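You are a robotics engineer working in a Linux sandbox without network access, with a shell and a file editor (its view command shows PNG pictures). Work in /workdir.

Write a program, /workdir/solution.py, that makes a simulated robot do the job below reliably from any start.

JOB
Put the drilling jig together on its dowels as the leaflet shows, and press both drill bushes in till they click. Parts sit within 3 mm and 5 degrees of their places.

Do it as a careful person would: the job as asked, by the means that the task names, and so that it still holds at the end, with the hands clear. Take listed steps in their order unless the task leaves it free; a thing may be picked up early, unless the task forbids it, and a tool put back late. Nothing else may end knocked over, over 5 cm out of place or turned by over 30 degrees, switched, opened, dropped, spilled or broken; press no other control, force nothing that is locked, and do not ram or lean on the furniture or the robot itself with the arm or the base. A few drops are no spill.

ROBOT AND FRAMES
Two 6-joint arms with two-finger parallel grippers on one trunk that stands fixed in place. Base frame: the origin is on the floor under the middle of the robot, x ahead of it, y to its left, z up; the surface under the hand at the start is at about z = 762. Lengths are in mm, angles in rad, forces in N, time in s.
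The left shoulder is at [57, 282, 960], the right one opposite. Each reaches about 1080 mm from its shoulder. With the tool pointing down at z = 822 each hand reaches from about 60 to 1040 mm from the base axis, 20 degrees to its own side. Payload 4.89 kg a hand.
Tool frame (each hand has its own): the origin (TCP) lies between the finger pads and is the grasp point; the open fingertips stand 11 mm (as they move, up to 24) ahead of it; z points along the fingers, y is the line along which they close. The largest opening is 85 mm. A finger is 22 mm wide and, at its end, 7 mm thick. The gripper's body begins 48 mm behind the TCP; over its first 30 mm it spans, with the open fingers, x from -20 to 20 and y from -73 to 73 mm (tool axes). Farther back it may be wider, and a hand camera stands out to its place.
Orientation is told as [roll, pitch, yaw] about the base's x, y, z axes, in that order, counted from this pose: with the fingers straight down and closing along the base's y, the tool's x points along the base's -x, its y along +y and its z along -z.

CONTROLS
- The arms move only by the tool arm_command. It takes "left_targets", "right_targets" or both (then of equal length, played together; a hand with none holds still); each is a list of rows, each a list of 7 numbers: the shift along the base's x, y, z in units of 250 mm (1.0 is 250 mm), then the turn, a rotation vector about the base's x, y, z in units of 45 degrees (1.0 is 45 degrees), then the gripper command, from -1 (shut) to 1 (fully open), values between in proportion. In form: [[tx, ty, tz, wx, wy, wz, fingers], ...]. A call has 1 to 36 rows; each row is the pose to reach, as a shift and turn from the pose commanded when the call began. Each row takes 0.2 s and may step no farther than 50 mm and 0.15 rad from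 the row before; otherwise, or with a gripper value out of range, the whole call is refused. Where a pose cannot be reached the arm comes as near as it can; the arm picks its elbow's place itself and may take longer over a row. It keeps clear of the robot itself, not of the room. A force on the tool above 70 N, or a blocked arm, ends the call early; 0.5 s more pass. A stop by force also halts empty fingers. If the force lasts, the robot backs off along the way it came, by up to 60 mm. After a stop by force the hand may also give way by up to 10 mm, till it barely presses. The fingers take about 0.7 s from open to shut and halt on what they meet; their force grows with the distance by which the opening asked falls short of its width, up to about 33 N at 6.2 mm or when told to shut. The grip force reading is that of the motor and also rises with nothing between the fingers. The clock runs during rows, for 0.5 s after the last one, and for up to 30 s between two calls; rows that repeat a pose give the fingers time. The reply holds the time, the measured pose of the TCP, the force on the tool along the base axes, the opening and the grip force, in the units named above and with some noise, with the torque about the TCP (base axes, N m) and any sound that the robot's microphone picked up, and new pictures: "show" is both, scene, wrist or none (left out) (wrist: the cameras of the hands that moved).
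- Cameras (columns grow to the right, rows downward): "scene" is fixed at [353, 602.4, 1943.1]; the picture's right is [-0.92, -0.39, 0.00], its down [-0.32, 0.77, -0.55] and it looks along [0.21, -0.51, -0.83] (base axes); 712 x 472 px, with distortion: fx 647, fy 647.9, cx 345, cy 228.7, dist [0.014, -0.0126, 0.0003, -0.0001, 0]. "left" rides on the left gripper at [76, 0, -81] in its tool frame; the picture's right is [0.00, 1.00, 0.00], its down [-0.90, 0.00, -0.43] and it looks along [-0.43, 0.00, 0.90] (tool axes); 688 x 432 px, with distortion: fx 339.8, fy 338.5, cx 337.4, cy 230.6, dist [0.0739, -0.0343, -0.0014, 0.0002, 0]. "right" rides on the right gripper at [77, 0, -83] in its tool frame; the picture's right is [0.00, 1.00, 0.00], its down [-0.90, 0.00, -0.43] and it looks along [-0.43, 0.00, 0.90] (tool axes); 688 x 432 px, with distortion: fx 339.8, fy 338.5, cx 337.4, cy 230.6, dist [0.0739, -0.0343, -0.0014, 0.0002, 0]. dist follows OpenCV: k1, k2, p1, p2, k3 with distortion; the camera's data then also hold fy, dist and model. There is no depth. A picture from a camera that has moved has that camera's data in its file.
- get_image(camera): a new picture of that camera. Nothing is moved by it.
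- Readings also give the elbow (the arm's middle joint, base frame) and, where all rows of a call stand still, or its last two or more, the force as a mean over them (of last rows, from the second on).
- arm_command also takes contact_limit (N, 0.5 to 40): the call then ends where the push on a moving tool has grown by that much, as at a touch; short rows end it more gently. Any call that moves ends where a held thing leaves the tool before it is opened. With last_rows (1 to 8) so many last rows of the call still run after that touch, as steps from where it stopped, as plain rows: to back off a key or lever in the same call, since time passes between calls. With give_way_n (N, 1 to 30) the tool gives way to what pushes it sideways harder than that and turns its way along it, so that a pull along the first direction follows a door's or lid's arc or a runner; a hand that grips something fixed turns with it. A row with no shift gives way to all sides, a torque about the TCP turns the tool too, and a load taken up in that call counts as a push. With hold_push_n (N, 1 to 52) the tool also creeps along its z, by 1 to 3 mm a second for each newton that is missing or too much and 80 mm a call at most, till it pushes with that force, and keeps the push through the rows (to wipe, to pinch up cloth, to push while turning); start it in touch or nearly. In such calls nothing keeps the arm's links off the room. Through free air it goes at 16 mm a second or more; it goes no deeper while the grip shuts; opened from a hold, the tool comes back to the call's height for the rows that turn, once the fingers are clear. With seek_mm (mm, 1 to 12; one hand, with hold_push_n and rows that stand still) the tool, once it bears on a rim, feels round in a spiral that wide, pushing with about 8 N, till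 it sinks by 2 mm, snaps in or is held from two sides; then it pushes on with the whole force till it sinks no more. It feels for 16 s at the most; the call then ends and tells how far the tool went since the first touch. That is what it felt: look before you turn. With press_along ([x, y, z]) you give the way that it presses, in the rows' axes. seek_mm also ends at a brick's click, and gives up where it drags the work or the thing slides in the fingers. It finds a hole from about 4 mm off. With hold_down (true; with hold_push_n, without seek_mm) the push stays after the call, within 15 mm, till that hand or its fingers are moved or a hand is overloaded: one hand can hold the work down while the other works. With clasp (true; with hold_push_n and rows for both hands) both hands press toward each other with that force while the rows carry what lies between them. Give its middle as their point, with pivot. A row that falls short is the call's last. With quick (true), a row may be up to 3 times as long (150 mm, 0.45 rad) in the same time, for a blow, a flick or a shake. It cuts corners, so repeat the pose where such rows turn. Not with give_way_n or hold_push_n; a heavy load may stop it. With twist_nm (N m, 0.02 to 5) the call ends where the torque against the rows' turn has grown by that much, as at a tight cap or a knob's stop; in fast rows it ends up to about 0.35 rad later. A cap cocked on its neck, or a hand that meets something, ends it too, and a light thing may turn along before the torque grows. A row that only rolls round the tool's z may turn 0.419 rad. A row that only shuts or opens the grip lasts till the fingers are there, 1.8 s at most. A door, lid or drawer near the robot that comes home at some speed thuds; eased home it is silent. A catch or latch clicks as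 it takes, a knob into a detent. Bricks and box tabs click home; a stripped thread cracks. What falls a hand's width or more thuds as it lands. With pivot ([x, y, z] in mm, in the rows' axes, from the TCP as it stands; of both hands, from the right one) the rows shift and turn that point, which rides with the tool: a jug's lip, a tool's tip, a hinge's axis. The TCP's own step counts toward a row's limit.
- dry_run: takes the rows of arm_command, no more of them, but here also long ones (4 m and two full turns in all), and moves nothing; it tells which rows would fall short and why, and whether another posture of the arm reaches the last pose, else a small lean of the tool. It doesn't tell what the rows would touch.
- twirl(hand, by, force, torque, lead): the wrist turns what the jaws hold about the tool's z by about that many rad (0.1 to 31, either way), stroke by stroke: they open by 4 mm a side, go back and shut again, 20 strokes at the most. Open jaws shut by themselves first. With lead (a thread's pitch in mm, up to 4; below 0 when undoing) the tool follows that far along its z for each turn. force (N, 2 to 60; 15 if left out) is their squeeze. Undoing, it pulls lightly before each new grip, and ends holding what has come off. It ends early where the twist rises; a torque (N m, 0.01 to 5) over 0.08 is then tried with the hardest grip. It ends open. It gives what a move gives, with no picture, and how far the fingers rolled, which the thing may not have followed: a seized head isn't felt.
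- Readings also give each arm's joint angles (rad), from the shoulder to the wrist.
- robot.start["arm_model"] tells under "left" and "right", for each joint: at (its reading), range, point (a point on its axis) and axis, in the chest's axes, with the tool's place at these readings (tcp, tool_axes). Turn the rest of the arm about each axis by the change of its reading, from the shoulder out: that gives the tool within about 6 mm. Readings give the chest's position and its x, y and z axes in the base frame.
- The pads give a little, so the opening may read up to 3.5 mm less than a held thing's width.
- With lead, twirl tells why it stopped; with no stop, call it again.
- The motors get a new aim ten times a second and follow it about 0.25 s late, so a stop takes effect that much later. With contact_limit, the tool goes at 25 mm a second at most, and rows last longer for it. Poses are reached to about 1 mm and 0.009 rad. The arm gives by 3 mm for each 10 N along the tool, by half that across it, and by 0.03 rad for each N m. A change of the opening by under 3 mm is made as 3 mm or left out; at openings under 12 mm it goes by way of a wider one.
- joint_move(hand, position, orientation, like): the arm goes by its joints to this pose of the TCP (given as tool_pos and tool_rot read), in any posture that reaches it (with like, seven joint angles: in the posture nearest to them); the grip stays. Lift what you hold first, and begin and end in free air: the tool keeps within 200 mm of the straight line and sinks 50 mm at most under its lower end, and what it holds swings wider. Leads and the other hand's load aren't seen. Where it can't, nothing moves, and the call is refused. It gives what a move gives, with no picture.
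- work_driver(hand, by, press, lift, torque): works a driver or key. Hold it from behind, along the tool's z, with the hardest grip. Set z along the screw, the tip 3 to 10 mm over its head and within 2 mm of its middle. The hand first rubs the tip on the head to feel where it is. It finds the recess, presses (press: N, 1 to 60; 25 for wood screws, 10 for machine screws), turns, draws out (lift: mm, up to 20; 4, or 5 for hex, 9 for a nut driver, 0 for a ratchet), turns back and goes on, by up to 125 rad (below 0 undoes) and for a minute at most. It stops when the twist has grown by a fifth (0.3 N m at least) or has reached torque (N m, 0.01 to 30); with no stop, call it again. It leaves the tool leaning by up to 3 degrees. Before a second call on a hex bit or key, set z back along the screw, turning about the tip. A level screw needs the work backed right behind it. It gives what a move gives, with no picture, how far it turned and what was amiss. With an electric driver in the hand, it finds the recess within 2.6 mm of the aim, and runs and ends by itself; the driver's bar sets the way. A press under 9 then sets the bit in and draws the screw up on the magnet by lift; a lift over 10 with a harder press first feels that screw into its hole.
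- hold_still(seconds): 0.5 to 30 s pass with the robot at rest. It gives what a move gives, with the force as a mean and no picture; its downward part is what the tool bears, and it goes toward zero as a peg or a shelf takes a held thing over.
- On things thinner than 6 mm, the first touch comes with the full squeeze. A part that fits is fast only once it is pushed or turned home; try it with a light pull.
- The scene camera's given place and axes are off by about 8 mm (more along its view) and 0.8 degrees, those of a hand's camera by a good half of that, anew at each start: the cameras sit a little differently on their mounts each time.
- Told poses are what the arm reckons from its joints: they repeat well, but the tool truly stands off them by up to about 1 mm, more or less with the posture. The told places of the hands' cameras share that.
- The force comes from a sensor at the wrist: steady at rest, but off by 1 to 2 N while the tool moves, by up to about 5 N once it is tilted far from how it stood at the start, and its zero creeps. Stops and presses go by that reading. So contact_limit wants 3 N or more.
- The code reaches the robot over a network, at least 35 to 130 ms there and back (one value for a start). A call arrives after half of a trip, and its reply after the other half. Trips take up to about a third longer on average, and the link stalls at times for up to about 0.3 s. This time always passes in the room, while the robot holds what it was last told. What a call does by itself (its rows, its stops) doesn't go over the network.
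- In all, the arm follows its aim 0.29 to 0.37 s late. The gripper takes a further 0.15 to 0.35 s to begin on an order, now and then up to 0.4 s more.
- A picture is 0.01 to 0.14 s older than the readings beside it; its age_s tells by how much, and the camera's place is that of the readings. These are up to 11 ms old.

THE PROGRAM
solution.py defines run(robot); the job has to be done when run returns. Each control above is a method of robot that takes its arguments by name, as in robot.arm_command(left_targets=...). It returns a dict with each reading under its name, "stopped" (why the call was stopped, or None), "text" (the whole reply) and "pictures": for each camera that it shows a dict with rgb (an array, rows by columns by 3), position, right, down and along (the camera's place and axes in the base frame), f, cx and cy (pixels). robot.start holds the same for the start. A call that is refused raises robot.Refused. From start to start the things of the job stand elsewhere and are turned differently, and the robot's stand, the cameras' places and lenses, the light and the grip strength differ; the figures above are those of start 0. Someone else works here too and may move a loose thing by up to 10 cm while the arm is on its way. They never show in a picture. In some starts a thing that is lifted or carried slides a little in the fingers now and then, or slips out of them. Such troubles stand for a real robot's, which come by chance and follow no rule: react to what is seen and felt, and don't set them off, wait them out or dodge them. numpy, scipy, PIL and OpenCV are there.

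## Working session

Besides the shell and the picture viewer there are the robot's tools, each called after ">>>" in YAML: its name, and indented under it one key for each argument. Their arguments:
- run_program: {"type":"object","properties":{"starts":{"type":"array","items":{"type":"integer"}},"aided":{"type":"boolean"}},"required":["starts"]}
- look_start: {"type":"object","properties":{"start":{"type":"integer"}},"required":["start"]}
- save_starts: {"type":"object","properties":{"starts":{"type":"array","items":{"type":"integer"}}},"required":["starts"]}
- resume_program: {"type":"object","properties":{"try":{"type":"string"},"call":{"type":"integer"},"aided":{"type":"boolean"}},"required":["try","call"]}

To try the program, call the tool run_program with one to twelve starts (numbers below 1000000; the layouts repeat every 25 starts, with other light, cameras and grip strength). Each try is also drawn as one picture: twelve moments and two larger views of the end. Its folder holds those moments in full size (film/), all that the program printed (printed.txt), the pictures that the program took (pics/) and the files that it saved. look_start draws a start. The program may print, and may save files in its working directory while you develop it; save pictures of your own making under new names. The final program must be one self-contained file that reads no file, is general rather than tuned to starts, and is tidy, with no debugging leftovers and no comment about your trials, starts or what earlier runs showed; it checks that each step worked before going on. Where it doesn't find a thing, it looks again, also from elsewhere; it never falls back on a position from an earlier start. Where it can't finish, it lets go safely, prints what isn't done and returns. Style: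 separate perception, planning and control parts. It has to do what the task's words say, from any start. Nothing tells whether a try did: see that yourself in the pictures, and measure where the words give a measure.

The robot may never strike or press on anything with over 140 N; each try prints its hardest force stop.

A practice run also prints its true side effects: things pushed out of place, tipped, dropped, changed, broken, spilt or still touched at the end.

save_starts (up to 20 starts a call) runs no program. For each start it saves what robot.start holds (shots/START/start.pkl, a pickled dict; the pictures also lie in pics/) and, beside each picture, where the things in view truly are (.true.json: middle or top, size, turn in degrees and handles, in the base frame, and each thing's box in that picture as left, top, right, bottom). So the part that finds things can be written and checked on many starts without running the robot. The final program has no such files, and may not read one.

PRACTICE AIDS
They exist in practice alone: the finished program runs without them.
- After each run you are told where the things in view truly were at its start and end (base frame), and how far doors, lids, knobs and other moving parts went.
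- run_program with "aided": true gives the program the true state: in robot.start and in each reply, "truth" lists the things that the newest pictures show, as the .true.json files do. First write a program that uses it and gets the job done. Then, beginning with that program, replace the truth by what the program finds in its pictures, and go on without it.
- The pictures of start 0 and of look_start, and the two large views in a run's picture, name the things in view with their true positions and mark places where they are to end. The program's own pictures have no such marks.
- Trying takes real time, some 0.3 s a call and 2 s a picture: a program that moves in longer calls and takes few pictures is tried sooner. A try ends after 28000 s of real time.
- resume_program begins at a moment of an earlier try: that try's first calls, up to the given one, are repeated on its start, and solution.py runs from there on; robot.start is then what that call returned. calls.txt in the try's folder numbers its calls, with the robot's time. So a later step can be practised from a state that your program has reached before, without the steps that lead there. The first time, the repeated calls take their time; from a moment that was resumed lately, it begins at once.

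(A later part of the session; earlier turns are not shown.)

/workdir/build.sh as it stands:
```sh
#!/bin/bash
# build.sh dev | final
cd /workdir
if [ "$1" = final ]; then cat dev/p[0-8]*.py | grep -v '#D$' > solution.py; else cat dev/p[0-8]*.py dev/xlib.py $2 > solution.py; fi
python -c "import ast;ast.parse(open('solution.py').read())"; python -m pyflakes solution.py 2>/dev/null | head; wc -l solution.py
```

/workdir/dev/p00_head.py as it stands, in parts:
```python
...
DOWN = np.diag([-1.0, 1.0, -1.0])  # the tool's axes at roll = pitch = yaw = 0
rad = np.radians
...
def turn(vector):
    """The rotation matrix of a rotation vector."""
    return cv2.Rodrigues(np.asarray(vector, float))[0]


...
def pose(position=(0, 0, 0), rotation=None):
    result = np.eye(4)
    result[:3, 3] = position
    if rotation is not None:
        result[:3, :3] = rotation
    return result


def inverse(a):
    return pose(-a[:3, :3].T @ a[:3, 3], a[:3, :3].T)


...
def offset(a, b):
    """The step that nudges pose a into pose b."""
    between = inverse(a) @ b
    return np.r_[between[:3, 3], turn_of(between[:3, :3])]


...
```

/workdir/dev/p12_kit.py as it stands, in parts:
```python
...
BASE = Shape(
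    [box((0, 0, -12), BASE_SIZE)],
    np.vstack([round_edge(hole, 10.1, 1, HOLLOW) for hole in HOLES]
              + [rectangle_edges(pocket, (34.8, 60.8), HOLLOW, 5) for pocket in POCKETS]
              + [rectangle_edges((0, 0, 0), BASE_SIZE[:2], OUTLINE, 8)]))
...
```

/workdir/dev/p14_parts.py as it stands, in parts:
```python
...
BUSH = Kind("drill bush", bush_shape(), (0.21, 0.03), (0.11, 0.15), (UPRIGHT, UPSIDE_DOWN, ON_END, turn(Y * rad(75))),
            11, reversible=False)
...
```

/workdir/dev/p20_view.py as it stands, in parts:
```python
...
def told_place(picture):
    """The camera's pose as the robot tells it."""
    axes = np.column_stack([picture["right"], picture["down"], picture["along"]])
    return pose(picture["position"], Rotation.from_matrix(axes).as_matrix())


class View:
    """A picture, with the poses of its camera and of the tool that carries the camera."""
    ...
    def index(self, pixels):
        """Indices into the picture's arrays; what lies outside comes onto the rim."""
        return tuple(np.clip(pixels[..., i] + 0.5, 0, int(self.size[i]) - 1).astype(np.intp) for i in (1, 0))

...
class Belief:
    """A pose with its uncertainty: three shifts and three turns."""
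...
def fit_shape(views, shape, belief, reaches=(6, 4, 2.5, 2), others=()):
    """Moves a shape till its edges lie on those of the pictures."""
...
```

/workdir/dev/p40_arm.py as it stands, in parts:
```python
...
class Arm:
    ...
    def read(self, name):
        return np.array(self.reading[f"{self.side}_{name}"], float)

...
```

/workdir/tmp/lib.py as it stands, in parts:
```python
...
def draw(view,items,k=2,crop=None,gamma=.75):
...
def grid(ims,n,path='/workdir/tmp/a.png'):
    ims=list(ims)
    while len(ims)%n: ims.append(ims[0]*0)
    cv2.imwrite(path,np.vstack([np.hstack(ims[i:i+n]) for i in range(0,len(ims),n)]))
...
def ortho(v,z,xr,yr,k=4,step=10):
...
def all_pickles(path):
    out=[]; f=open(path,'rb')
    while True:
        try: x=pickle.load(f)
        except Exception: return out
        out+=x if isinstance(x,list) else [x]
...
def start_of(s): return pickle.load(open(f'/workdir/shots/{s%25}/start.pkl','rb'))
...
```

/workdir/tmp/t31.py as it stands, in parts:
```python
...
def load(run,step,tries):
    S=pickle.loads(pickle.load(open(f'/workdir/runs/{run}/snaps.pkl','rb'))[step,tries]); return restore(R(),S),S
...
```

>>> run_program:
  starts: [40219,7320,91503,2600,58116,13107,770424,3351]

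```text
start 40219: the program ran to its end; ended at 794 s after 420 calls; force stops 0; side effects: none; picture: runs/030_start40219/film.png
truly, at the start (base frame, mm): backing pad middle [903.0, -207.0, 784.0], turned -173.0 degrees; backing pad middle [886.0, -295.0, 784.0], turned -67.0 degrees; long dowel middle [760.0, 260.0, 804.0], turned -90.0 degrees; long dowel middle [760.0, 218.0, 804.0], turned -90.0 degrees; long dowel middle [760.0, 176.0, 804.0], turned -90.0 degrees; long dowel middle [815.0, 260.0, 804.0], turned -90.0 degrees; long dowel middle [815.0, 218.0, 804.0], turned -90.0 degrees; long dowel middle [815.0, 176.0, 804.0], turned -90.0 degrees; long fence middle [665.0, 115.0, 775.0], turned -88.0 degrees; short guide middle [930.0, 210.0, 789.0], turned -149.0 degrees; end stop middle [955.0, 97.0, 789.0], turned 138.0 degrees; bush bridge middle [993.0, -335.0, 779.0], turned -160.0 degrees; drill bush middle [921.0, -140.0, 784.0], turned -18.0 degrees; drill bush middle [961.0, -255.0, 784.0], turned -69.0 degrees; drill bit middle [950.0, 431.0, 826.0], turned -90.0 degrees
truly, at the end (base frame, mm): backing pad middle [815.0, 49.0, 800.0], turned -90.0 degrees; backing pad middle [815.0, -105.0, 800.0], turned -90.0 degrees; long dowel middle [849.0, 104.0, 813.0], turned -96.0 degrees; long dowel middle [848.0, 50.0, 812.0], turned -30.0 degrees; long dowel middle [847.0, -110.0, 812.0], turned -120.0 degrees; long dowel middle [783.0, 50.0, 812.0], turned -90.0 degrees; long dowel middle [783.0, -10.0, 812.0], turned -45.0 degrees; long dowel middle [784.0, 104.0, 813.0], turned -90.0 degrees; long fence middle [847.0, -30.0, 813.0], turned -90.0 degrees; short guide middle [783.0, 20.0, 813.0], turned 90.0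 degrees; end stop middle [816.0, 104.0, 813.0], turned -180.0 degrees; bush bridge middle [815.0, 50.0, 834.0], turned -90.0 degrees; drill bush middle [815.0, 66.0, 840.0], turned -3.0 degrees; drill bush middle [815.0, 34.0, 840.0], turned -8.0 degrees
truly, parts that move: extraction switch turns from 0 (shut) to 90 (open) degrees: 0 at the start, 0 to 0 on the way, 0 at the end
The jig is put together.

start 7320: the program ran to its end; ended at 736 s after 397 calls; force stops 0; side effects: none; picture: runs/030_start7320/film.png
truly, at the start (base frame, mm): backing pad middle [608.0, -205.0, 784.0], turned -139.0 degrees; backing pad middle [771.0, -328.0, 784.0], turned -85.0 degrees; long dowel middle [660.0, 160.0, 804.0], turned -90.0 degrees; long dowel middle [660.0, 118.0, 804.0], turned -90.0 degrees; long dowel middle [660.0, 76.0, 804.0], turned -90.0 degrees; long dowel middle [715.0, 160.0, 804.0], turned -90.0 degrees; long dowel middle [715.0, 118.0, 804.0], turned -90.0 degrees; long dowel middle [715.0, 76.0, 804.0], turned -90.0 degrees; long fence middle [848.0, -152.0, 789.0], turned 82.0 degrees; short guide middle [864.0, 166.0, 789.0], turned -14.0 degrees; end stop middle [603.0, 55.0, 789.0], turned -71.0 degrees; bush bridge middle [875.0, -440.0, 778.0], turned -47.0 degrees; drill bush middle [730.0, -406.0, 784.0], turned 162.0 degrees; drill bush middle [726.0, -300.0, 784.0], turned 104.0 degrees; jig base middle [715.0, -120.0, 786.0], turned -90.0 degrees; drill bit middle [850.0, 331.0, 826.0], turned -90.0 degrees
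truly, at the end (base frame, mm): backing pad middle [715.0, -50.0, 800.0], turned -90.0 degrees; backing pad middle [715.0, -205.0, 800.0], turned -90.0 degrees; long dowel middle [747.0, 5.0, 812.0], turned -90.0 degrees; long dowel middle [747.0, -49.0, 812.0], turned -147.0 degrees; long dowel middle [747.0, -209.0, 812.0], turned -146.0 degrees; long dowel middle [683.0, 4.0, 812.0], turned -105.0 degrees; long dowel middle [683.0, -50.0, 812.0], turned -30.0 degrees; long dowel middle [683.0, -110.0, 812.0], turned -134.0 degrees; long fence middle [747.0, -129.0, 813.0], turned 90.0 degrees; short guide middle [683.0, -80.0, 813.0], turned -90.0 degrees; end stop middle [715.0, 5.0, 813.0], turned 0.0 degrees; bush bridge middle [715.0, -49.0, 834.0], turned -90.0 degrees; drill bush middle [715.0, -33.0, 840.0], turned -168.0 degrees; drill bush middle [715.0, -65.0, 840.0], turned 133.0 degrees
truly, parts that move: extraction switch turns from 0 (shut) to 90 (open) degrees: 0 at the start, 0 to 0 on the way, 0 at the end; drill power switch turns from 0 (shut) to 90 (open) degrees: 0 at the start, 0 to 0 on the way, 0 at the end
The jig is put together.

start 91503: the program ran to its end; ended at 956 s after 465 calls; force stops 0; side effects: none; picture: runs/030_start91503/film.png
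truly, at the start (base frame, mm): backing pad middle [1012.0, -411.0, 780.0], turned -118.0 degrees; backing pad middle [819.0, -314.0, 784.0], turned 95.0 degrees; long dowel middle [760.0, 160.0, 804.0], turned -90.0 degrees; long dowel middle [760.0, 118.0, 804.0], turned -90.0 degrees; long dowel middle [760.0, 76.0, 804.0], turned -90.0 degrees; long dowel middle [815.0, 160.0, 804.0], turned -90.0 degrees; long dowel middle [815.0, 118.0, 804.0], turned -90.0 degrees; long dowel middle [815.0, 76.0, 804.0], turned -90.0 degrees; long fence middle [940.0, -306.0, 789.0], turned 96.0 degrees; short guide middle [957.0, 55.0, 789.0], turned -107.0 degrees; end stop middle [687.0, -35.0, 786.0], turned 131.0 degrees; bush bridge middle [713.0, -249.0, 780.0], turned 5.0 degrees; drill bush middle [653.0, -327.0, 772.0], turned -51.0 degrees; drill bush middle [774.0, -341.0, 784.0], turned 95.0 degrees; jig base middle [815.0, -120.0, 786.0], turned -90.0 degrees
truly, at the end (base frame, mm): backing pad middle [815.0, -50.0, 800.0], turned -90.0 degrees; backing pad middle [815.0, -206.0, 800.0], turned -90.0 degrees; long dowel middle [848.0, 4.0, 812.0], turned -90.0 degrees; long dowel middle [849.0, -50.0, 812.0], turned -146.0 degrees; long dowel middle [848.0, -210.0, 812.0], turned -147.0 degrees; long dowel middle [783.0, -111.0, 812.0], turned -57.0 degrees; long dowel middle [784.0, -51.0, 812.0], turned -30.0 degrees; long dowel middle [783.0, 4.0, 812.0], turned -90.0 degrees; long fence middle [848.0, -130.0, 813.0], turned -90.0 degrees; short guide middle [784.0, -81.0, 813.0], turned -90.0 degrees; end stop middle [816.0, 4.0, 813.0], turned -180.0 degrees; bush bridge middle [817.0, -49.0, 834.0], turned -89.0 degrees; drill bush middle [817.0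, -65.0, 840.0], turned 170.0 degrees; drill bush middle [817.0, -33.0, 840.0], turned 124.0 degrees
truly, parts that move: extraction switch turns from 0 (shut) to 90 (open) degrees: 0 at the start, 0 to 0 on the way, 0 at the end
Step 2: the backing pad doesn't sit in the fingers as it should.
The jig is put together.

start 2600: the program ran to its end; ended at 733 s after 371 calls; force stops 0; side effects: none; picture: runs/030_start2600/film.png
truly, at the start (base frame, mm): backing pad middle [588.0, -177.0, 781.0], turned 20.0 degrees; backing pad middle [697.0, -350.0, 784.0], turned 142.0 degrees; long dowel middle [660.0, 210.0, 804.0], turned -90.0 degrees; long dowel middle [660.0, 168.0, 804.0], turned -90.0 degrees; long dowel middle [660.0, 126.0, 804.0], turned -90.0 degrees; long dowel middle [715.0, 210.0, 804.0], turned -90.0 degrees; long dowel middle [715.0, 168.0, 804.0], turned -90.0 degrees; long dowel middle [715.0, 126.0, 804.0], turned -90.0 degrees; long fence middle [865.0, -50.0, 789.0], turned -90.0 degrees; short guide middle [796.0, 228.0, 789.0], turned 119.0 degrees; end stop middle [813.0, -70.0, 789.0], turned -90.0 degrees; bush bridge middle [858.0, -295.0, 780.0], turned 0.0 degrees; drill bush middle [695.0, -282.0, 784.0], turned 81.0 degrees; drill bush middle [790.0, -408.0, 772.0], turned 2.0 degrees; drill bit middle [850.0, 381.0, 826.0], turned -90.0 degrees; drill bit middle [850.0, 433.0, 826.0], turned -90.0 degrees
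truly, at the end (base frame, mm): backing pad middle [716.0, 0.0, 800.0], turned -90.0 degrees; backing pad middle [716.0, -156.0, 800.0], turned -90.0 degrees; long dowel middle [683.0, 54.0, 812.0], turned -120.0 degrees; long dowel middle [683.0, -1.0, 812.0], turned -33.0 degrees; long dowel middle [748.0, -160.0, 812.0], turned -148.0 degrees; long dowel middle [683.0, -61.0, 812.0], turned -123.0 degrees; long dowel middle [748.0, 53.0, 812.0], turned -60.0 degrees; long dowel middle [748.0, 0.0, 812.0], turned -32.0 degrees; long fence middle [749.0, -80.0, 813.0], turned -90.0 degrees; short guide middle [684.0, -31.0, 813.0], turned 90.0 degrees; end stop middle [716.0, 54.0, 813.0], turned 180.0 degrees; bush bridge middle [715.0, -1.0, 834.0], turned -90.0 degrees; drill bush middle [715.0, 15.0, 840.0], turned 105.0 degrees; drill bush middle [715.0, -17.0, 840.0], turned 93.0 degrees
truly, parts that move: extraction switch turns from 0 (shut) to 90 (open) degrees: 0 at the start, 0 to 0 on the way, 0 at the end
The jig is put together.

start 58116: the program ran to its end; ended at 785 s after 410 calls; force stops 0; side effects: none; picture: runs/030_start58116/film.png
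truly, at the start (base frame, mm): backing pad middle [701.0, -313.0, 784.0], turned -63.0 degrees; backing pad middle [778.0, -315.0, 784.0], turned -90.0 degrees; long dowel middle [660.0, 210.0, 804.0], turned -90.0 degrees; long dowel middle [660.0, 168.0, 804.0], turned -90.0 degrees; long dowel middle [660.0, 126.0, 804.0], turned -90.0 degrees; long dowel middle [715.0, 210.0, 804.0], turned -90.0 degrees; long dowel middle [715.0, 168.0, 804.0], turned -90.0 degrees; long dowel middle [715.0, 126.0, 804.0], turned -90.0 degrees; long fence middle [865.0, -50.0, 789.0], turned -90.0 degrees; short guide middle [791.0, 199.0, 789.0], turned -127.0 degrees; end stop middle [611.0, -109.0, 789.0], turned -106.0 degrees; bush bridge middle [868.0, -351.0, 780.0], turned 26.0 degrees; drill bush middle [685.0, -423.0, 772.0], turned -55.0 degrees; drill bush middle [799.0, -156.0, 784.0], turned -151.0 degrees; jig base middle [715.0, -70.0, 786.0], turned -90.0 degrees; drilling jig board middle [750.0, -70.0, 778.0], turned -90.0 degrees
truly, at the end (base frame, mm): backing pad middle [715.0, 0.0, 800.0], turned -90.0 degrees; backing pad middle [715.0, -155.0, 800.0], turned -90.0 degrees; long dowel middle [683.0, 55.0, 812.0], turned -105.0 degrees; long dowel middle [683.0, 0.0, 812.0], turned -30.0 degrees; long dowel middle [748.0, -160.0, 812.0], turned -150.0 degrees; long dowel middle [683.0, -60.0, 812.0], turned -123.0 degrees; long dowel middle [748.0, 54.0, 812.0], turned -45.0 degrees; long dowel middle [748.0, 0.0, 812.0], turned -31.0 degrees; long fence middle [748.0, -79.0, 813.0], turned -90.0 degrees; short guide middle [683.0, -30.0, 813.0], turned 90.0 degrees; end stop middle [715.0, 55.0, 813.0], turned 0.0 degrees; bush bridge middle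 [715.0, 0.0, 834.0], turned 90.0 degrees; drill bush middle [715.0, -16.0, 840.0], turned -163.0 degrees; drill bush middle [715.0, 16.0, 840.0], turned -136.0 degrees
truly, parts that move: extraction switch turns from 0 (shut) to 90 (open) degrees: 0 at the start, 0 to 0 on the way, 0 at the end; drill power switch turns from 0 (shut) to 90 (open) degrees: 0 at the start, 0 to 0 on the way, 0 at the end
Step 14: the drill bush isn't where it was.
The jig is put together.

start 13107: the program ran to its end; ended at 687 s after 377 calls; force stops 0; side effects: none; picture: runs/030_start13107/film.png
truly, at the start (base frame, mm): backing pad middle [763.0, -287.0, 784.0], turned 11.0 degrees; backing pad middle [786.0, -213.0, 784.0], turned -117.0 degrees; long dowel middle [710.0, 260.0, 804.0], turned -90.0 degrees; long dowel middle [710.0, 218.0, 804.0], turned -90.0 degrees; long dowel middle [710.0, 176.0, 804.0], turned -90.0 degrees; long dowel middle [765.0, 260.0, 804.0], turned -90.0 degrees; long dowel middle [765.0, 218.0, 804.0], turned -90.0 degrees; long dowel middle [765.0, 176.0, 804.0], turned -90.0 degrees; long fence middle [915.0, 0.0, 789.0], turned -90.0 degrees; short guide middle [828.0, 260.0, 789.0], turned 82.0 degrees; end stop middle [863.0, -20.0, 789.0], turned -90.0 degrees; bush bridge middle [908.0, -245.0, 780.0], turned 0.0 degrees; drill bush middle [638.0, -25.0, 772.0], turned 100.0 degrees; drill bush middle [854.0, -135.0, 784.0], turned 162.0 degrees; drill bit middle [900.0, 431.0, 826.0], turned -90.0 degrees; drill bit middle [900.0, 483.0, 826.0], turned -90.0 degrees
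truly, at the end (base frame, mm): backing pad middle [766.0, -105.0, 800.0], turned 90.0 degrees; backing pad middle [766.0, 50.0, 800.0], turned -90.0 degrees; long dowel middle [733.0, 104.0, 812.0], turned -105.0 degrees; long dowel middle [733.0, 50.0, 812.0], turned -30.0 degrees; long dowel middle [798.0, -110.0, 812.0], turned -150.0 degrees; long dowel middle [733.0, -10.0, 812.0], turned -123.0 degrees; long dowel middle [798.0, 104.0, 812.0], turned -46.0 degrees; long dowel middle [798.0, 50.0, 812.0], turned -33.0 degrees; long fence middle [798.0, -30.0, 813.0], turned -90.0 degrees; short guide middle [733.0, 19.0, 813.0], turned -90.0 degrees; end stop middle [766.0, 104.0, 813.0], turned -180.0 degrees; bush bridge middle [766.0, 50.0, 834.0], turned -90.0 degrees; drill bush middle [766.0, 34.0, 840.0], turned -178.0 degrees; drill bush middle [766.0, 66.0, 840.0], turned 174.0 degrees
truly, parts that move: extraction switch turns from 0 (shut) to 90 (open) degrees: 0 at the start, 0 to 0 on the way, 0 at the end
The jig is put together.

start 770424: the program ran to its end; ended at 1706 s after 885 calls; force stops 0; side effects: none; picture: runs/030_start770424/film.png
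truly, at the start (base frame, mm): backing pad middle [770.0, -221.0, 784.0], turned 93.0 degrees; backing pad middle [828.0, -265.0, 784.0], turned -90.0 degrees; long dowel middle [710.0, 260.0, 804.0], turned -90.0 degrees; long dowel middle [710.0, 218.0, 804.0], turned -90.0 degrees; long dowel middle [710.0, 176.0, 804.0], turned -90.0 degrees; long dowel middle [765.0, 260.0, 804.0], turned -90.0 degrees; long dowel middle [765.0, 218.0, 804.0], turned -90.0 degrees; long dowel middle [765.0, 176.0, 804.0], turned -90.0 degrees; long fence middle [915.0, 0.0, 789.0], turned -90.0 degrees; short guide middle [658.0, -40.0, 789.0], turned 84.0 degrees; end stop middle [906.0, 211.0, 789.0], turned 126.0 degrees; bush bridge middle [908.0, -245.0, 780.0], turned 0.0 degrees; drill bush middle [921.0, -319.0, 784.0], turned -177.0 degrees; drill bush middle [940.0, -168.0, 784.0], turned 4.0 degrees; jig base middle [765.0, -20.0, 786.0], turned -90.0 degrees; drilling jig board middle [800.0, -20.0, 778.0], turned -90.0 degrees
truly, at the end (base frame, mm): backing pad middle [765.0, -105.0, 800.0], turned 90.0 degrees; backing pad middle [765.0, 50.0, 800.0], turned -90.0 degrees; long dowel middle [733.0, -10.0, 812.0], turned -120.0 degrees; long fence middle [797.0, -30.0, 813.0], turned -90.0 degrees; short guide middle [733.0, 20.0, 813.0], turned 90.0 degrees; bush bridge middle [765.0, 50.0, 834.0], turned -89.0 degrees; drill bush middle [964.0, -214.0, 777.0], turned 7.0 degrees
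truly, parts that move: extraction switch turns from 0 (shut) to 90 (open) degrees: 0 at the start, 0 to 0 on the way, 0 at the end; drill power switch turns from 0 (shut) to 90 (open) degrees: 0 at the start, 0 to 0 on the way, 0 at the end
Step 14: the drill bush slipped out of the fingers.
Step 14: no drill bush is to be seen.
Step 14: the fingers didn't close on the drill bush as they should.
Step 14: no drill bush is to be seen.
Step 14: no drill bush is to be seen.
Step 14: no drill bush is to be seen.
Step 14: no drill bush is to be seen.
Step 14: no drill bush is to be seen.
Step 14: no drill bush is to be seen.
Step 14: no drill bush is to be seen.
Step 14: no drill bush is to be seen.
Step 14: no drill bush is to be seen.
Giving up: step 14 can't be done.
Not done: step 14 (drill bush).

start 3351: the program ran to its end; ended at 848 s after 438 calls; force stops 0; side effects: none; picture: runs/030_start3351/film.png
truly, at the start (base frame, mm): backing pad middle [673.0, -389.0, 781.0], turned -158.0 degrees; backing pad middle [715.0, -267.0, 784.0], turned 175.0 degrees; long dowel middle [660.0, 210.0, 804.0], turned -90.0 degrees; long dowel middle [660.0, 168.0, 804.0], turned -90.0 degrees; long dowel middle [660.0, 126.0, 804.0], turned -90.0 degrees; long dowel middle [715.0, 210.0, 804.0], turned -90.0 degrees; long dowel middle [715.0, 168.0, 804.0], turned -90.0 degrees; long dowel middle [715.0, 126.0, 804.0], turned -90.0 degrees; long fence middle [865.0, -50.0, 789.0], turned -90.0 degrees; short guide middle [565.0, 83.0, 775.0], turned 86.0 degrees; end stop middle [813.0, -70.0, 789.0], turned -90.0 degrees; bush bridge middle [898.0, -367.0, 780.0], turned 179.0 degrees; drill bush middle [777.0, -389.0, 773.0], turned 28.0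 degrees; drill bush middle [864.0, -213.0, 784.0], turned 163.0 degrees; jig base middle [715.0, -70.0, 786.0], turned -90.0 degrees
truly, at the end (base frame, mm): backing pad middle [716.0, 0.0, 800.0], turned -90.0 degrees; backing pad middle [715.0, -156.0, 800.0], turned -90.0 degrees; long dowel middle [683.0, 54.0, 812.0], turned -105.0 degrees; long dowel middle [683.0, 0.0, 812.0], turned -30.0 degrees; long dowel middle [748.0, -160.0, 812.0], turned -149.0 degrees; long dowel middle [683.0, -60.0, 812.0], turned -122.0 degrees; long dowel middle [748.0, 54.0, 812.0], turned -45.0 degrees; long dowel middle [748.0, 0.0, 812.0], turned -30.0 degrees; long fence middle [748.0, -80.0, 813.0], turned -90.0 degrees; short guide middle [684.0, -30.0, 813.0], turned 90.0 degrees; end stop middle [716.0, 54.0, 813.0], turned -179.0 degrees; bush bridge middle [715.0, 0.0, 834.0], turned -91.0 degrees; drill bush middle [715.0, -16.0, 840.0], turned 99.0 degrees; drill bush middle [716.0, 16.0, 840.0], turned -167.0 degrees
truly, parts that move: extraction switch turns from 0 (shut) to 90 (open) degrees: 0 at the start, 0 to 0 on the way, 0 at the end
Step 9: the long fence isn't where it was.
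Step 13: the drill bush slipped out of the fingers.
The jig is put together.
```

```bash
cd /workdir; ls runs/030_start770424; ls runs/030_start770424/pics | wc -l; ls runs/030_start770424/pics | grep -v json | tail -250 | tr '\n' ' '; sed -n 350,400p runs/030_start770424/calls.txt | cut -c1-200
```

```text
calls.txt
film
film.png
pics
printed.txt
solution.py
652
400_right.png 402_right.png 404_right.png 407_left.png 410_left.png 412_left.png 414_left.png 416_left.png 418_left.png 420_left.png 422_left.png 425_right.png 427_right.png 430_right.png 432_right.png 434_right.png 436_right.png 438_right.png 440_right.png 442_right.png 444_right.png 446_right.png 450_left.png 452_left.png 454_left.png 456_left.png 458_left.png 460_left.png 462_left.png 464_left.png 467_right.png 470_right.png 472_right.png 474_right.png 476_right.png 483_right.png 485_right.png 488_right.png 490_right.png 492_right.png 494_right.png 496_right.png 499_left.png 501_left.png 503_left.png 505_left.png 507_left.png 509_left.png 511_left.png 514_left.png 517_right.png 519_right.png 521_right.png 523_right.png 525_right.png 527_right.png 529_right.png 531_right.png 533_right.png 536_right.png 538_right.png 541_left.png 543_left.png 545_left.png 547_left.png 549_left.png 551_left.png 553_left.png 555_left.png 558_right.png 560_right.png 562_right.png 565_right.png 567_right.png 569_right.png 571_right.png 573_right.png 575_right.png 577_right.png 579_right.png 582_left.png 584_left.png 586_left.png 588_left.png 591_left.png 593_left.png 595_left.png 597_left.png 600_right.png 602_right.png 604_right.png 606_right.png 609_right.png 611_right.png 613_right.png 615_right.png 617_right.png 619_right.png 621_right.png 623_right.png 625_right.png 627_right.png 630_left.png 632_left.png 634_left.png 636_left.png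 638_left.png 641_left.png 643_left.png 645_left.png 648_right.png 650_right.png 652_right.png 654_right.png 656_right.png 658_right.png 660_right.png 662_right.png 664_right.png 666_right.png 668_right.png 672_left.png 674_left.png 676_left.png 678_left.png 680_left.png 682_left.png 684_left.png 686_left.png 689_right.png 691_right.png 693_right.png 695_right.png 697_right.png 699_right.png 701_right.png 703_right.png 706_right.png 708_right.png 710_right.png 713_left.png 715_left.png 717_left.png 719_left.png 721_left.png 723_left.png 725_left.png 727_left.png 730_right.png 732_right.png 734_right.png 736_right.png 739_right.png 741_right.png 743_right.png 745_right.png 747_right.png 749_right.png 751_right.png 754_left.png 756_left.png 758_left.png 760_left.png 762_left.png 764_left.png 766_left.png 768_left.png 771_right.png 773_right.png 775_right.png 777_right.png 780_right.png 782_right.png 784_right.png 786_right.png 788_right.png 790_right.png 792_right.png 795_left.png 797_left.png 799_left.png 801_left.png 803_left.png 805_left.png 807_left.png 809_left.png 812_right.png 814_right.png 816_right.png 818_right.png 821_right.png 823_right.png 825_right.png 827_right.png 829_right.png 831_right.png 833_right.png 836_left.png 838_left.png 840_left.png 842_left.png 844_left.png 846_left.png 848_left.png 850_left.png 853_right.png 855_right.png 857_right.png 859_right.png 862_right.png 864_right.png 866_right.png 868_right.png 870_right.png 872_right.png 874_right.png 876_right.png 878_right.png 880_right.png 883_left.png 885_left.png 887_left.png 889_left.png 891_left.png 893_left.png 895_left.png 897_left.png 900_right.png 902_right.png 904_right.png 906_right.png 909_right.png 911_right.png 913_right.png 915_right.png 917_right.png 919_right.png 921_right.png 924_left.png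 926_left.png 928_left.png 930_left.png 932_left.png 934_left.png 936_left.png 938_left.png 941_right.png 943_right.png 945_right.png 947_right.png 350 627.4 s arm_command
351 628.3 s arm_command
352 631.8 s arm_command
353 632.6 s arm_command
354 634.5 s arm_command
355 635.4 s arm_command
356 637.3 s arm_command
357 638.2 s arm_command
358 640.1 s arm_command
359 641.0 s arm_command
360 644.1 s arm_command
361 648.1 s arm_command
362 649.0 s arm_command
363 651.8 s arm_command
364 653.5 s arm_command
365 655.4 s arm_command
366 656.3 s arm_command
367 658.2 s arm_command
368 659.1 s arm_command
369 664.4 s arm_command
370 665.2 s arm_command
371 667.3 s arm_command
372 668.2 s arm_command
373 670.3 s arm_command
374 671.2 s arm_command
375 673.3 s arm_command
376 674.1 s arm_command
377 677.7 s arm_command
378 680.4 s arm_command
379 681.2 s arm_command
380 683.3 s arm_command
381 684.2 s arm_command
382 686.5 s arm_command
383 687.3 s arm_command
384 689.4 s arm_command
385 690.3 s arm_command
386 701.2 s arm_command
387 702.0 s arm_command
388 704.5 s arm_command
389 705.4 s arm_command
390 707.9 s arm_command
391 708.8 s arm_command
392 713.8 s arm_command
393 714.6 s arm_command
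394 716.7 s arm_command
395 717.5 s arm_command
396 719.4 s arm_command
397 720.3 s arm_command
398 722.2 s arm_command
399 723.1 s arm_command
400 726.2 s arm_command
```

View /workdir/runs/030_start770424/film.png

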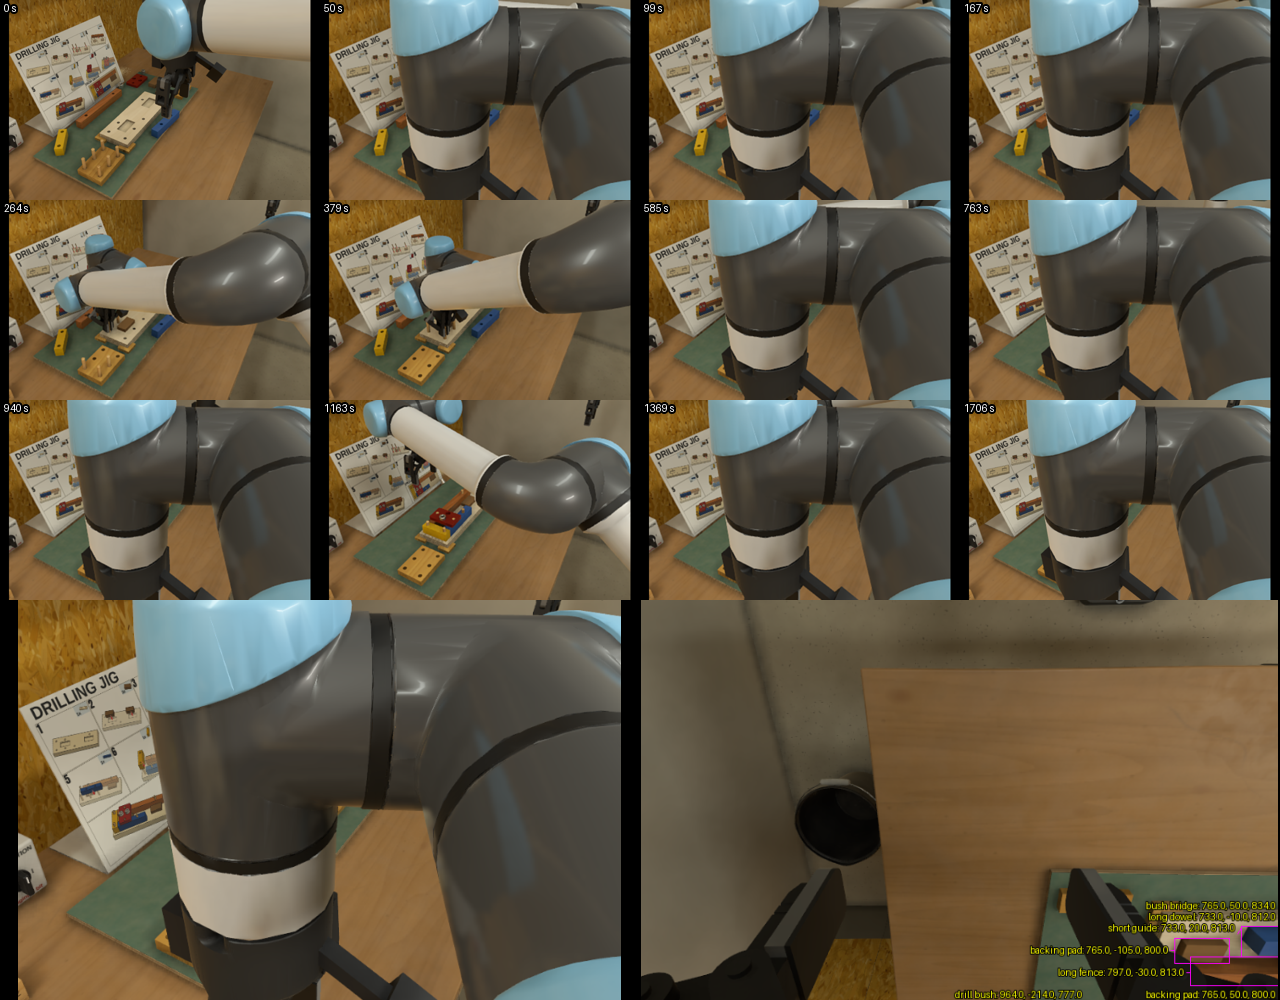

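```bash
cd /workdir; ls runs/030_start770424/pics | grep -v json | head -80 | tail -20 | tr '\n' ' '; python - <<'E'
import cv2,numpy as np,glob,json
P=sorted(glob.glob('/workdir/runs/030_start770424/pics/*.png'))
tgt=np.array([964,-214,777.])
ims=[]
for p in P:
    n=int(p.split('/')[-1][:3])
    if n<365 or n>500: continue
    try: j=json.load(open(p[:-4]+'.json'))
    except Exception as e: print(p,e); continue
    d=tgt-np.array(j['position']); z=d@j['along']
    if z<50: continue
    u=d@j['right']/z*j['f']+j['cx']; v=d@j['down']/z*j['f']+j['cy']
    if not(0<u<688 and 0<v<432): continue
    im=cv2.copyMakeBorder(cv2.imread(p),60,60,60,60,0); c=im[int(v):int(v)+120,int(u):int(u)+120]
    c=cv2.resize((255*(c/255.)**.75).astype(np.uint8)[::-1,::-1],(300,300),interpolation=cv2.INTER_CUBIC); cv2.putText(c,f'{n} {z:.0f}',(4,18),0,.6,(0,0,255),2); ims.append(c)
print(len(ims)); ims=ims[:15]
while len(ims)%5: ims.append(ims[0]*0)
cv2.imwrite('/workdir/tmp/a.png',np.vstack([np.hstack(ims[i:i+5]) for i in range(0,len(ims),5)]))
E
```

```text
314_left.png 316_left.png 329_left.png 333_right.png 339_right.png 341_right.png 355_right.png 357_right.png 363_right.png 365_right.png 382_right.png 384_right.png 392_right.png 394_right.png 396_right.png 398_right.png 400_right.png 402_right.png 404_right.png 407_left.png 30
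```

View /workdir/tmp/a.png

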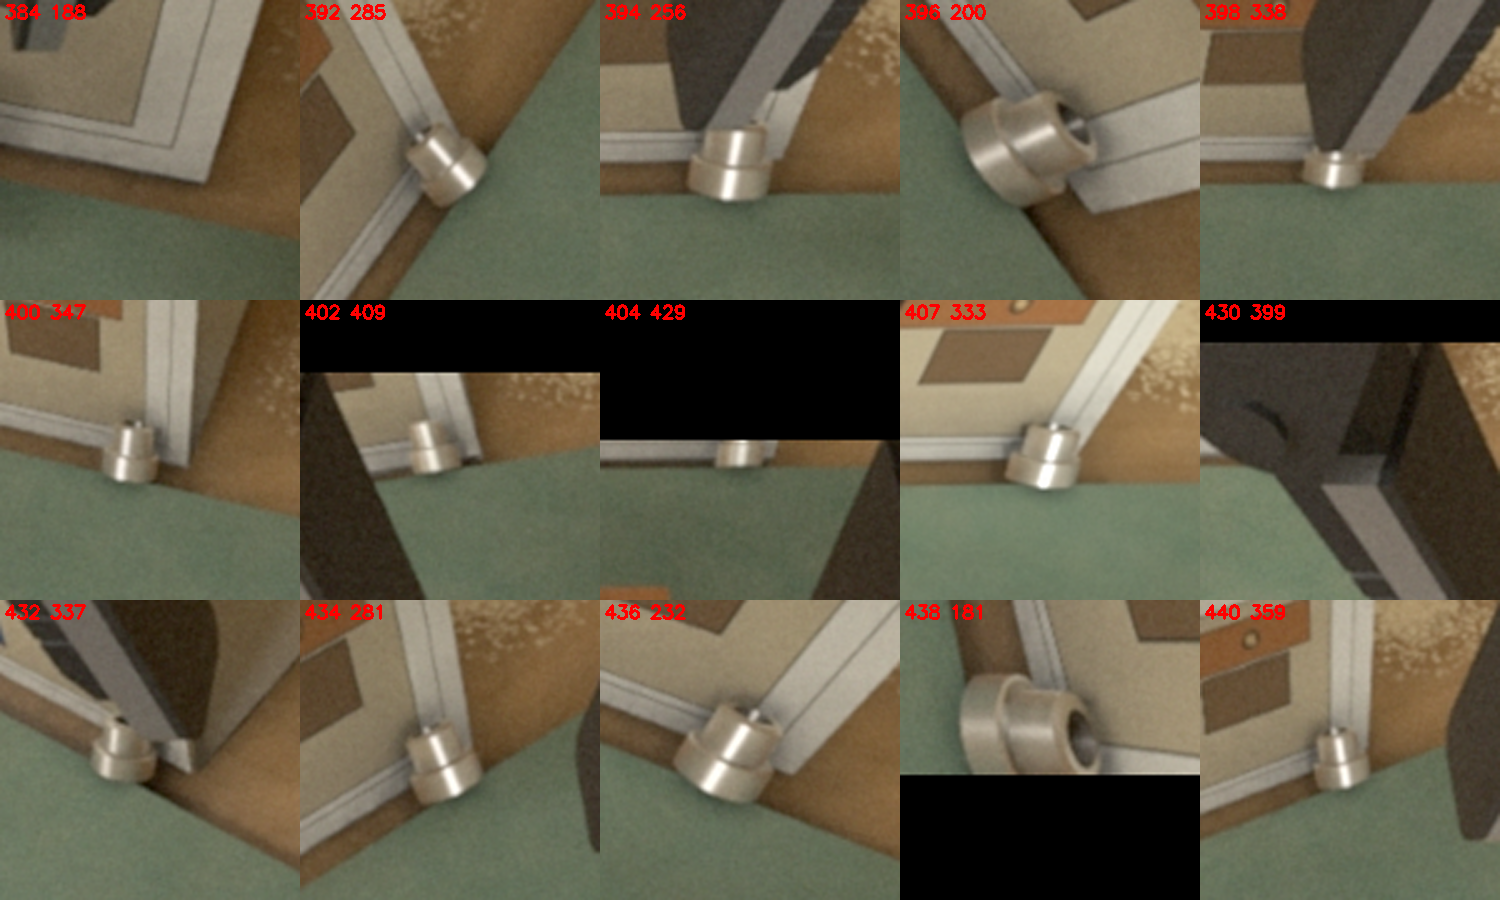

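```bash
cd /workdir; ./build.sh dev; cat tmp/resume.py; cat dev/e8.py; cat runs/030_start770424/pics/392_right.json; cat tmp/mc.py
```

```text
2412 solution.py
# resume.py RUN STEP TRY [more] : builds solution.py that goes on from that snapshot
import sys,pickle,base64,os,cv2
run,step,tries=sys.argv[1],int(sys.argv[2]),int(sys.argv[3])
S=pickle.loads(pickle.load(open(f'/workdir/runs/{run}/snaps.pkl','rb'))[step,tries]); S['more']=len(sys.argv)>4
f=open(f'/workdir/runs/{run}/views.pkl','rb'); V=pickle.load(f); V=V[:8] if isinstance(V,list) else [V]+[pickle.load(f) for _ in range(7)]
S['views']=[dict({k:x for k,x in v.items() if k!='rgb'},raw=cv2.imencode('.jpg',v.get('raw',v.get('rgb')),[1,90])[1].ravel()) for v in V] if all(v['tag']=='survey' for v in V) else []
open('/workdir/tmp/res.py','w').write(f"RESUME='{base64.b64encode(pickle.dumps(S)).decode()}'\n")
open('/workdir/tmp/res.py','a').write(open(os.environ['X']).read() if 'X' in os.environ else ''); os.system('/workdir/build.sh dev /workdir/tmp/res.py'); print('call',S['call'])
_entry=Bench.entry
Bench.entry=lambda s,step: shifted(_entry(s,step),-1.1*Y)
{"position": [831.1, -45.7, 986.9], "right": [0.8538, 0.5012, 0.1407], "down": [0.396, -0.8008, 0.4493], "along": [0.3378, -0.3279, -0.8822], "f": 339.8, "cx": 337.4, "cy": 230.6, "fy": 338.5, "dist": [0.0739, -0.0343, -0.0014, 0.0002, 0], "model": "radial", "age_s": 0.029}# mc.py SEED COUNT [kinds] : one part at a random resting pose, planning only
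import sys
A=sys.argv[1:]; sys.argv=sys.argv[:1]
src=open('/workdir/tmp/sim.py').read(); exec(src[:src.index("if __name__")])
import io,contextlib
FIRST={PAD:1,DOWEL:5,FENCE:8,GUIDE:9,STOP:10,BRIDGE:11,BUSH:13}
kinds=[k for k in FIRST if len(A)<3 or any(w in k.name for w in A[2].split(','))]
Job.look_round=lambda s,*a:[]; Job.check_stock=lambda s,v:None
rng=None
def fit_held(views,kind,held,*a): return Fit(nudged(held,rng.normal(size=6)*(.3,.3,.3,.003,.003,.003)),1,1,100)
for n in range(int(A[0]),int(A[0])+int(A[1])):
    rng=np.random.default_rng(n); s=int(rng.integers(25)); kind=kinds[rng.integers(len(kinds))]; step=FIRST[kind]
    with contextlib.redirect_stdout(io.StringIO()): job=new_job(s)
    TRIES_PER_STEP=9; B=job.bench
    for k in range(step):
        p=B.loose(STEPS[k][0])[0]; p.place,p.step=B.goal(k),k
    part=B.loose(kind)[0]
    for p in B.loose(kind)[1:]: p.place=shifted(np.eye(4),(-600,-700,-20))
    T=B.terrain(part)
    while True:
        r=int(rng.integers(len(kind.rests))) if kind not in (FENCE,GUIDE,STOP,BRIDGE) else int(rng.random()<.6 and kind is not BRIDGE)
        spot=np.array([rng.uniform(-260,215),rng.uniform(-400,380),0]); spot[2]=T.height(spot)
        if spot[2]>-20: continue
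        P=pose(spot-Z*(kind.skin@kind.rests[r][2]).min(),turn(Z*rng.uniform(0,6.28))@kind.rests[r])
        if T.room(P[None],kind.skin,1)[0]>-.5: break
    part.place=P; G['last']=[p.place for p in B.parts]; t=time.time()
    with contextlib.redirect_stdout(sys.stdout if VERB else io.StringIO()):
        try: job.do_step(step)
        except Trouble as e: OUT.append('GAVE UP')
    print(n,f'L{s}',kind.name,r,P[:3,3].round(),f'cpu {time.time()-t:.0f}',' '.join(OUT)[:330],flush=True)
```

>>> run_program:
  starts: [770424]
  aided: true

```text
start 770424: the program ran to its end; ended at 664 s after 369 calls; force stops 0; side effects: none; picture: runs/031_start770424/film.png
truly, at the start (base frame, mm): backing pad middle [770.0, -221.0, 784.0], turned 93.0 degrees; backing pad middle [828.0, -265.0, 784.0], turned -90.0 degrees; long dowel middle [710.0, 260.0, 804.0], turned -90.0 degrees; long dowel middle [710.0, 218.0, 804.0], turned -90.0 degrees; long dowel middle [710.0, 176.0, 804.0], turned -90.0 degrees; long dowel middle [765.0, 260.0, 804.0], turned -90.0 degrees; long dowel middle [765.0, 218.0, 804.0], turned -90.0 degrees; long dowel middle [765.0, 176.0, 804.0], turned -90.0 degrees; long fence middle [915.0, 0.0, 789.0], turned -90.0 degrees; short guide middle [658.0, -40.0, 789.0], turned 84.0 degrees; end stop middle [906.0, 211.0, 789.0], turned 126.0 degrees; bush bridge middle [908.0, -245.0, 780.0], turned 0.0 degrees; drill bush middle [921.0, -319.0, 784.0], turned -177.0 degrees; drill bush middle [940.0, -168.0, 784.0], turned 4.0 degrees; jig base middle [765.0, -20.0, 786.0], turned -90.0 degrees; drilling jig board middle [800.0, -20.0, 778.0], turned -90.0 degrees
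truly, at the end (base frame, mm): backing pad middle [765.0, -105.0, 800.0], turned 90.0 degrees; backing pad middle [765.0, 50.0, 800.0], turned -90.0 degrees; long dowel middle [733.0, 104.0, 812.0], turned -90.0 degrees; long dowel middle [733.0, 50.0, 812.0], turned -30.0 degrees; long dowel middle [733.0, -10.0, 812.0], turned -123.0 degrees; long dowel middle [797.0, 104.0, 812.0], turned -46.0 degrees; long dowel middle [798.0, 50.0, 812.0], turned -33.0 degrees; long fence middle [797.0, -30.0, 813.0], turned -90.0 degrees; short guide middle [733.0, 20.0, 813.0], turned 90.0 degrees; end stop middle [765.0, 104.0, 813.0], turned 180.0 degrees; bush bridge middle [765.0, 50.0, 834.0], turned -90.0 degrees; drill bush middle [765.0, 34.0, 840.0], turned 59.0 degrees
truly, parts that move: extraction switch turns from 0 (shut) to 90 (open) degrees: 0 at the start, 0 to 0 on the way, 0 at the end
The jig is put together.
```

```bash
cd /workdir/tmp; cat > g0.py <<'E'
exec(open('/workdir/tmp/lib.py').read())
S=pickle.loads(pickle.load(open('/workdir/runs/031_start770424/snaps.pkl','rb'))[13,0])
def pic(path):
    j=json.load(open(path[:-4]+'.json')); j['rgb']=cv2.imread(path)[:,:,::-1].copy(); return j
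def view_from(path,S=S):
    side=path.split('_')[-1][:-4]; a,k=S['arms'][side=='right']
    p=pic(path)
    p0=pic(glob.glob(path.rsplit('/',1)[0]+f'/000_{side}.png')[0]) if 0 else None
    told=told_place(p)@inverse(MOUNT0[side])
    return View(p,a['mount'],inverse(k['origin'])@told@a['gripper'],85.2,a['cast'])
st=start_of(24)
MOUNT0={}
for side in ('left','right'):
    tp=pose(st[f'{side}_tool_pos'],Rotation.from_euler('xyz',st[f'{side}_tool_rot']).as_matrix()@DOWN)
    MOUNT0[side]=inverse(tp)@told_place(st['pictures'][side])
D='/workdir/runs/030_start770424/pics/'
def V(*ns): return [view_from(glob.glob(D+f'{n:03}_*.png')[0]) for n in ns]
E
cat > g1.py <<'E'
exec(open('/workdir/tmp/g0.py').read())
import os
print(os.listdir(D)[:3], MOUNT0['right'][:3,3], MOUNT0['left'][:3,3])
vs=V(392,394,396,434,436)
f=fit_shape(vs,BASE,Belief(np.eye(4),(3,3,3,.01,.01,.01))); print(f.support,f.count,offset(np.eye(4),f.place))
E
python g1.py; ls /workdir/runs/030_start770424/pics | head -5; ls /workdir/runs/031_start770424
```

```text
['909_right.json', '507_left.png', '438_right.json'] [ 76.632  -1.186 -83.149] [ 77.3   0.2 -82.1]
0.2717288017620236 509 [ 2.179  0.722  0.345 -0.001 -0.001 -0.002]
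000_left.json
000_left.png
000_right.json
000_right.png
000_scene.json
calls.txt
film
film.png
log.txt
pics
printed.txt
snaps.pkl
solution.py
views.pkl
```

```bash
cd /workdir/tmp; python - <<'E'
s=open('g0.py').read()
a=s.index("st=start_of(24)"); b=s.index("D='/workdir")
s=s[:a]+'''MOUNT0={}
_L=[x for x in all_pickles('/workdir/runs/031_start770424/views.pkl') if x['tag']=='survey']
for side,x in (('left',_L[0]),('right',_L[4])):
    for p in sorted(glob.glob(f'/workdir/runs/031_start770424/pics/*_{side}.png'))[:14]:
        q=pic(p)
        if np.abs(q['rgb'].astype(int)-x['raw']).mean()<2:
            a,k=S['arms'][side=='right']; MOUNT0[side]=inverse(k['origin']@x['tool']@inverse(a['gripper']))@told_place(q)
'''+s[b:]
open('g0.py','w').write(s)
E
cat > g1.py <<'E'
exec(open('/workdir/tmp/g0.py').read())
print(MOUNT0['right'][:3,3], MOUNT0['left'][:3,3])
vs=V(392,394,396,434,436)
f=fit_shape(vs,BASE,Belief(np.eye(4),(3,3,3,.01,.01,.01))); print(f.support,f.count,offset(np.eye(4),f.place))
best=[]
for t in range(0,181,20):
  for y in range(0,360,30):
    P=pose((199,-194,-21),turn(Z*rad(y))@turn(Y*rad(t)))
    f=fit_shape(vs,BUSH.shape,Belief(P,(2,2,2,.3,.3,.3))); best.append((f.whole,f.support,t,y,f.place))
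best.sort(key=lambda b:-b[0])
for b in best[:6]: print(b[:4],b[4][:3,3],b[4][:3,2])
P=best[0][4]; pickle.dump(P,open('gutter.pkl','wb'))
for v in vs: v.base=np.eye(4)
ims=[draw(v,[(BUSH.shape,P)],5,(P[:3,3],40)) for v in vs[:4]]
o=[cv2.resize(ortho(v,-36,(160,260),(-244,-144),4),(400,400)) for v in V(384,392,396,436) if not setattr(v,'base',np.eye(4))]
grid(ims+o,4)
E
python g1.py
```

```text
[ 75.4     0.034 -82.9  ] [ 76.936  -0.2   -81.854]
0.2922725230008098 508 [ 0.758 -0.795 -0.522  0.015  0.008  0.001]
(np.float64(0.6716802831044079), np.float64(0.6759524860512985), 120, 180) [ 199.058 -191.584  -24.079] [-0.737  0.058 -0.674]
(np.float64(0.6621707479554506), np.float64(0.6698406604263946), 140, 180) [ 199.05  -191.609  -23.549] [-0.636  0.043 -0.77 ]
(np.float64(0.5505104106404711), np.float64(0.554576708469253), 160, 210) [ 198.91  -192.066  -23.349] [-0.55   0.096 -0.83 ]
(np.float64(0.5155957833072973), np.float64(0.5235242232378703), 160, 180) [ 198.855 -192.417  -23.4  ] [-0.521  0.148 -0.84 ]
(np.float64(0.4712748415096949), np.float64(0.46653594232169987), 160, 150) [ 198.524 -193.662  -23.466] [-0.456  0.34  -0.822]
(np.float64(0.46853536243973715), np.float64(0.4836924319846809), 20, 30) [ 197.756 -194.3    -23.699] [0.581 0.081 0.81 ]
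```

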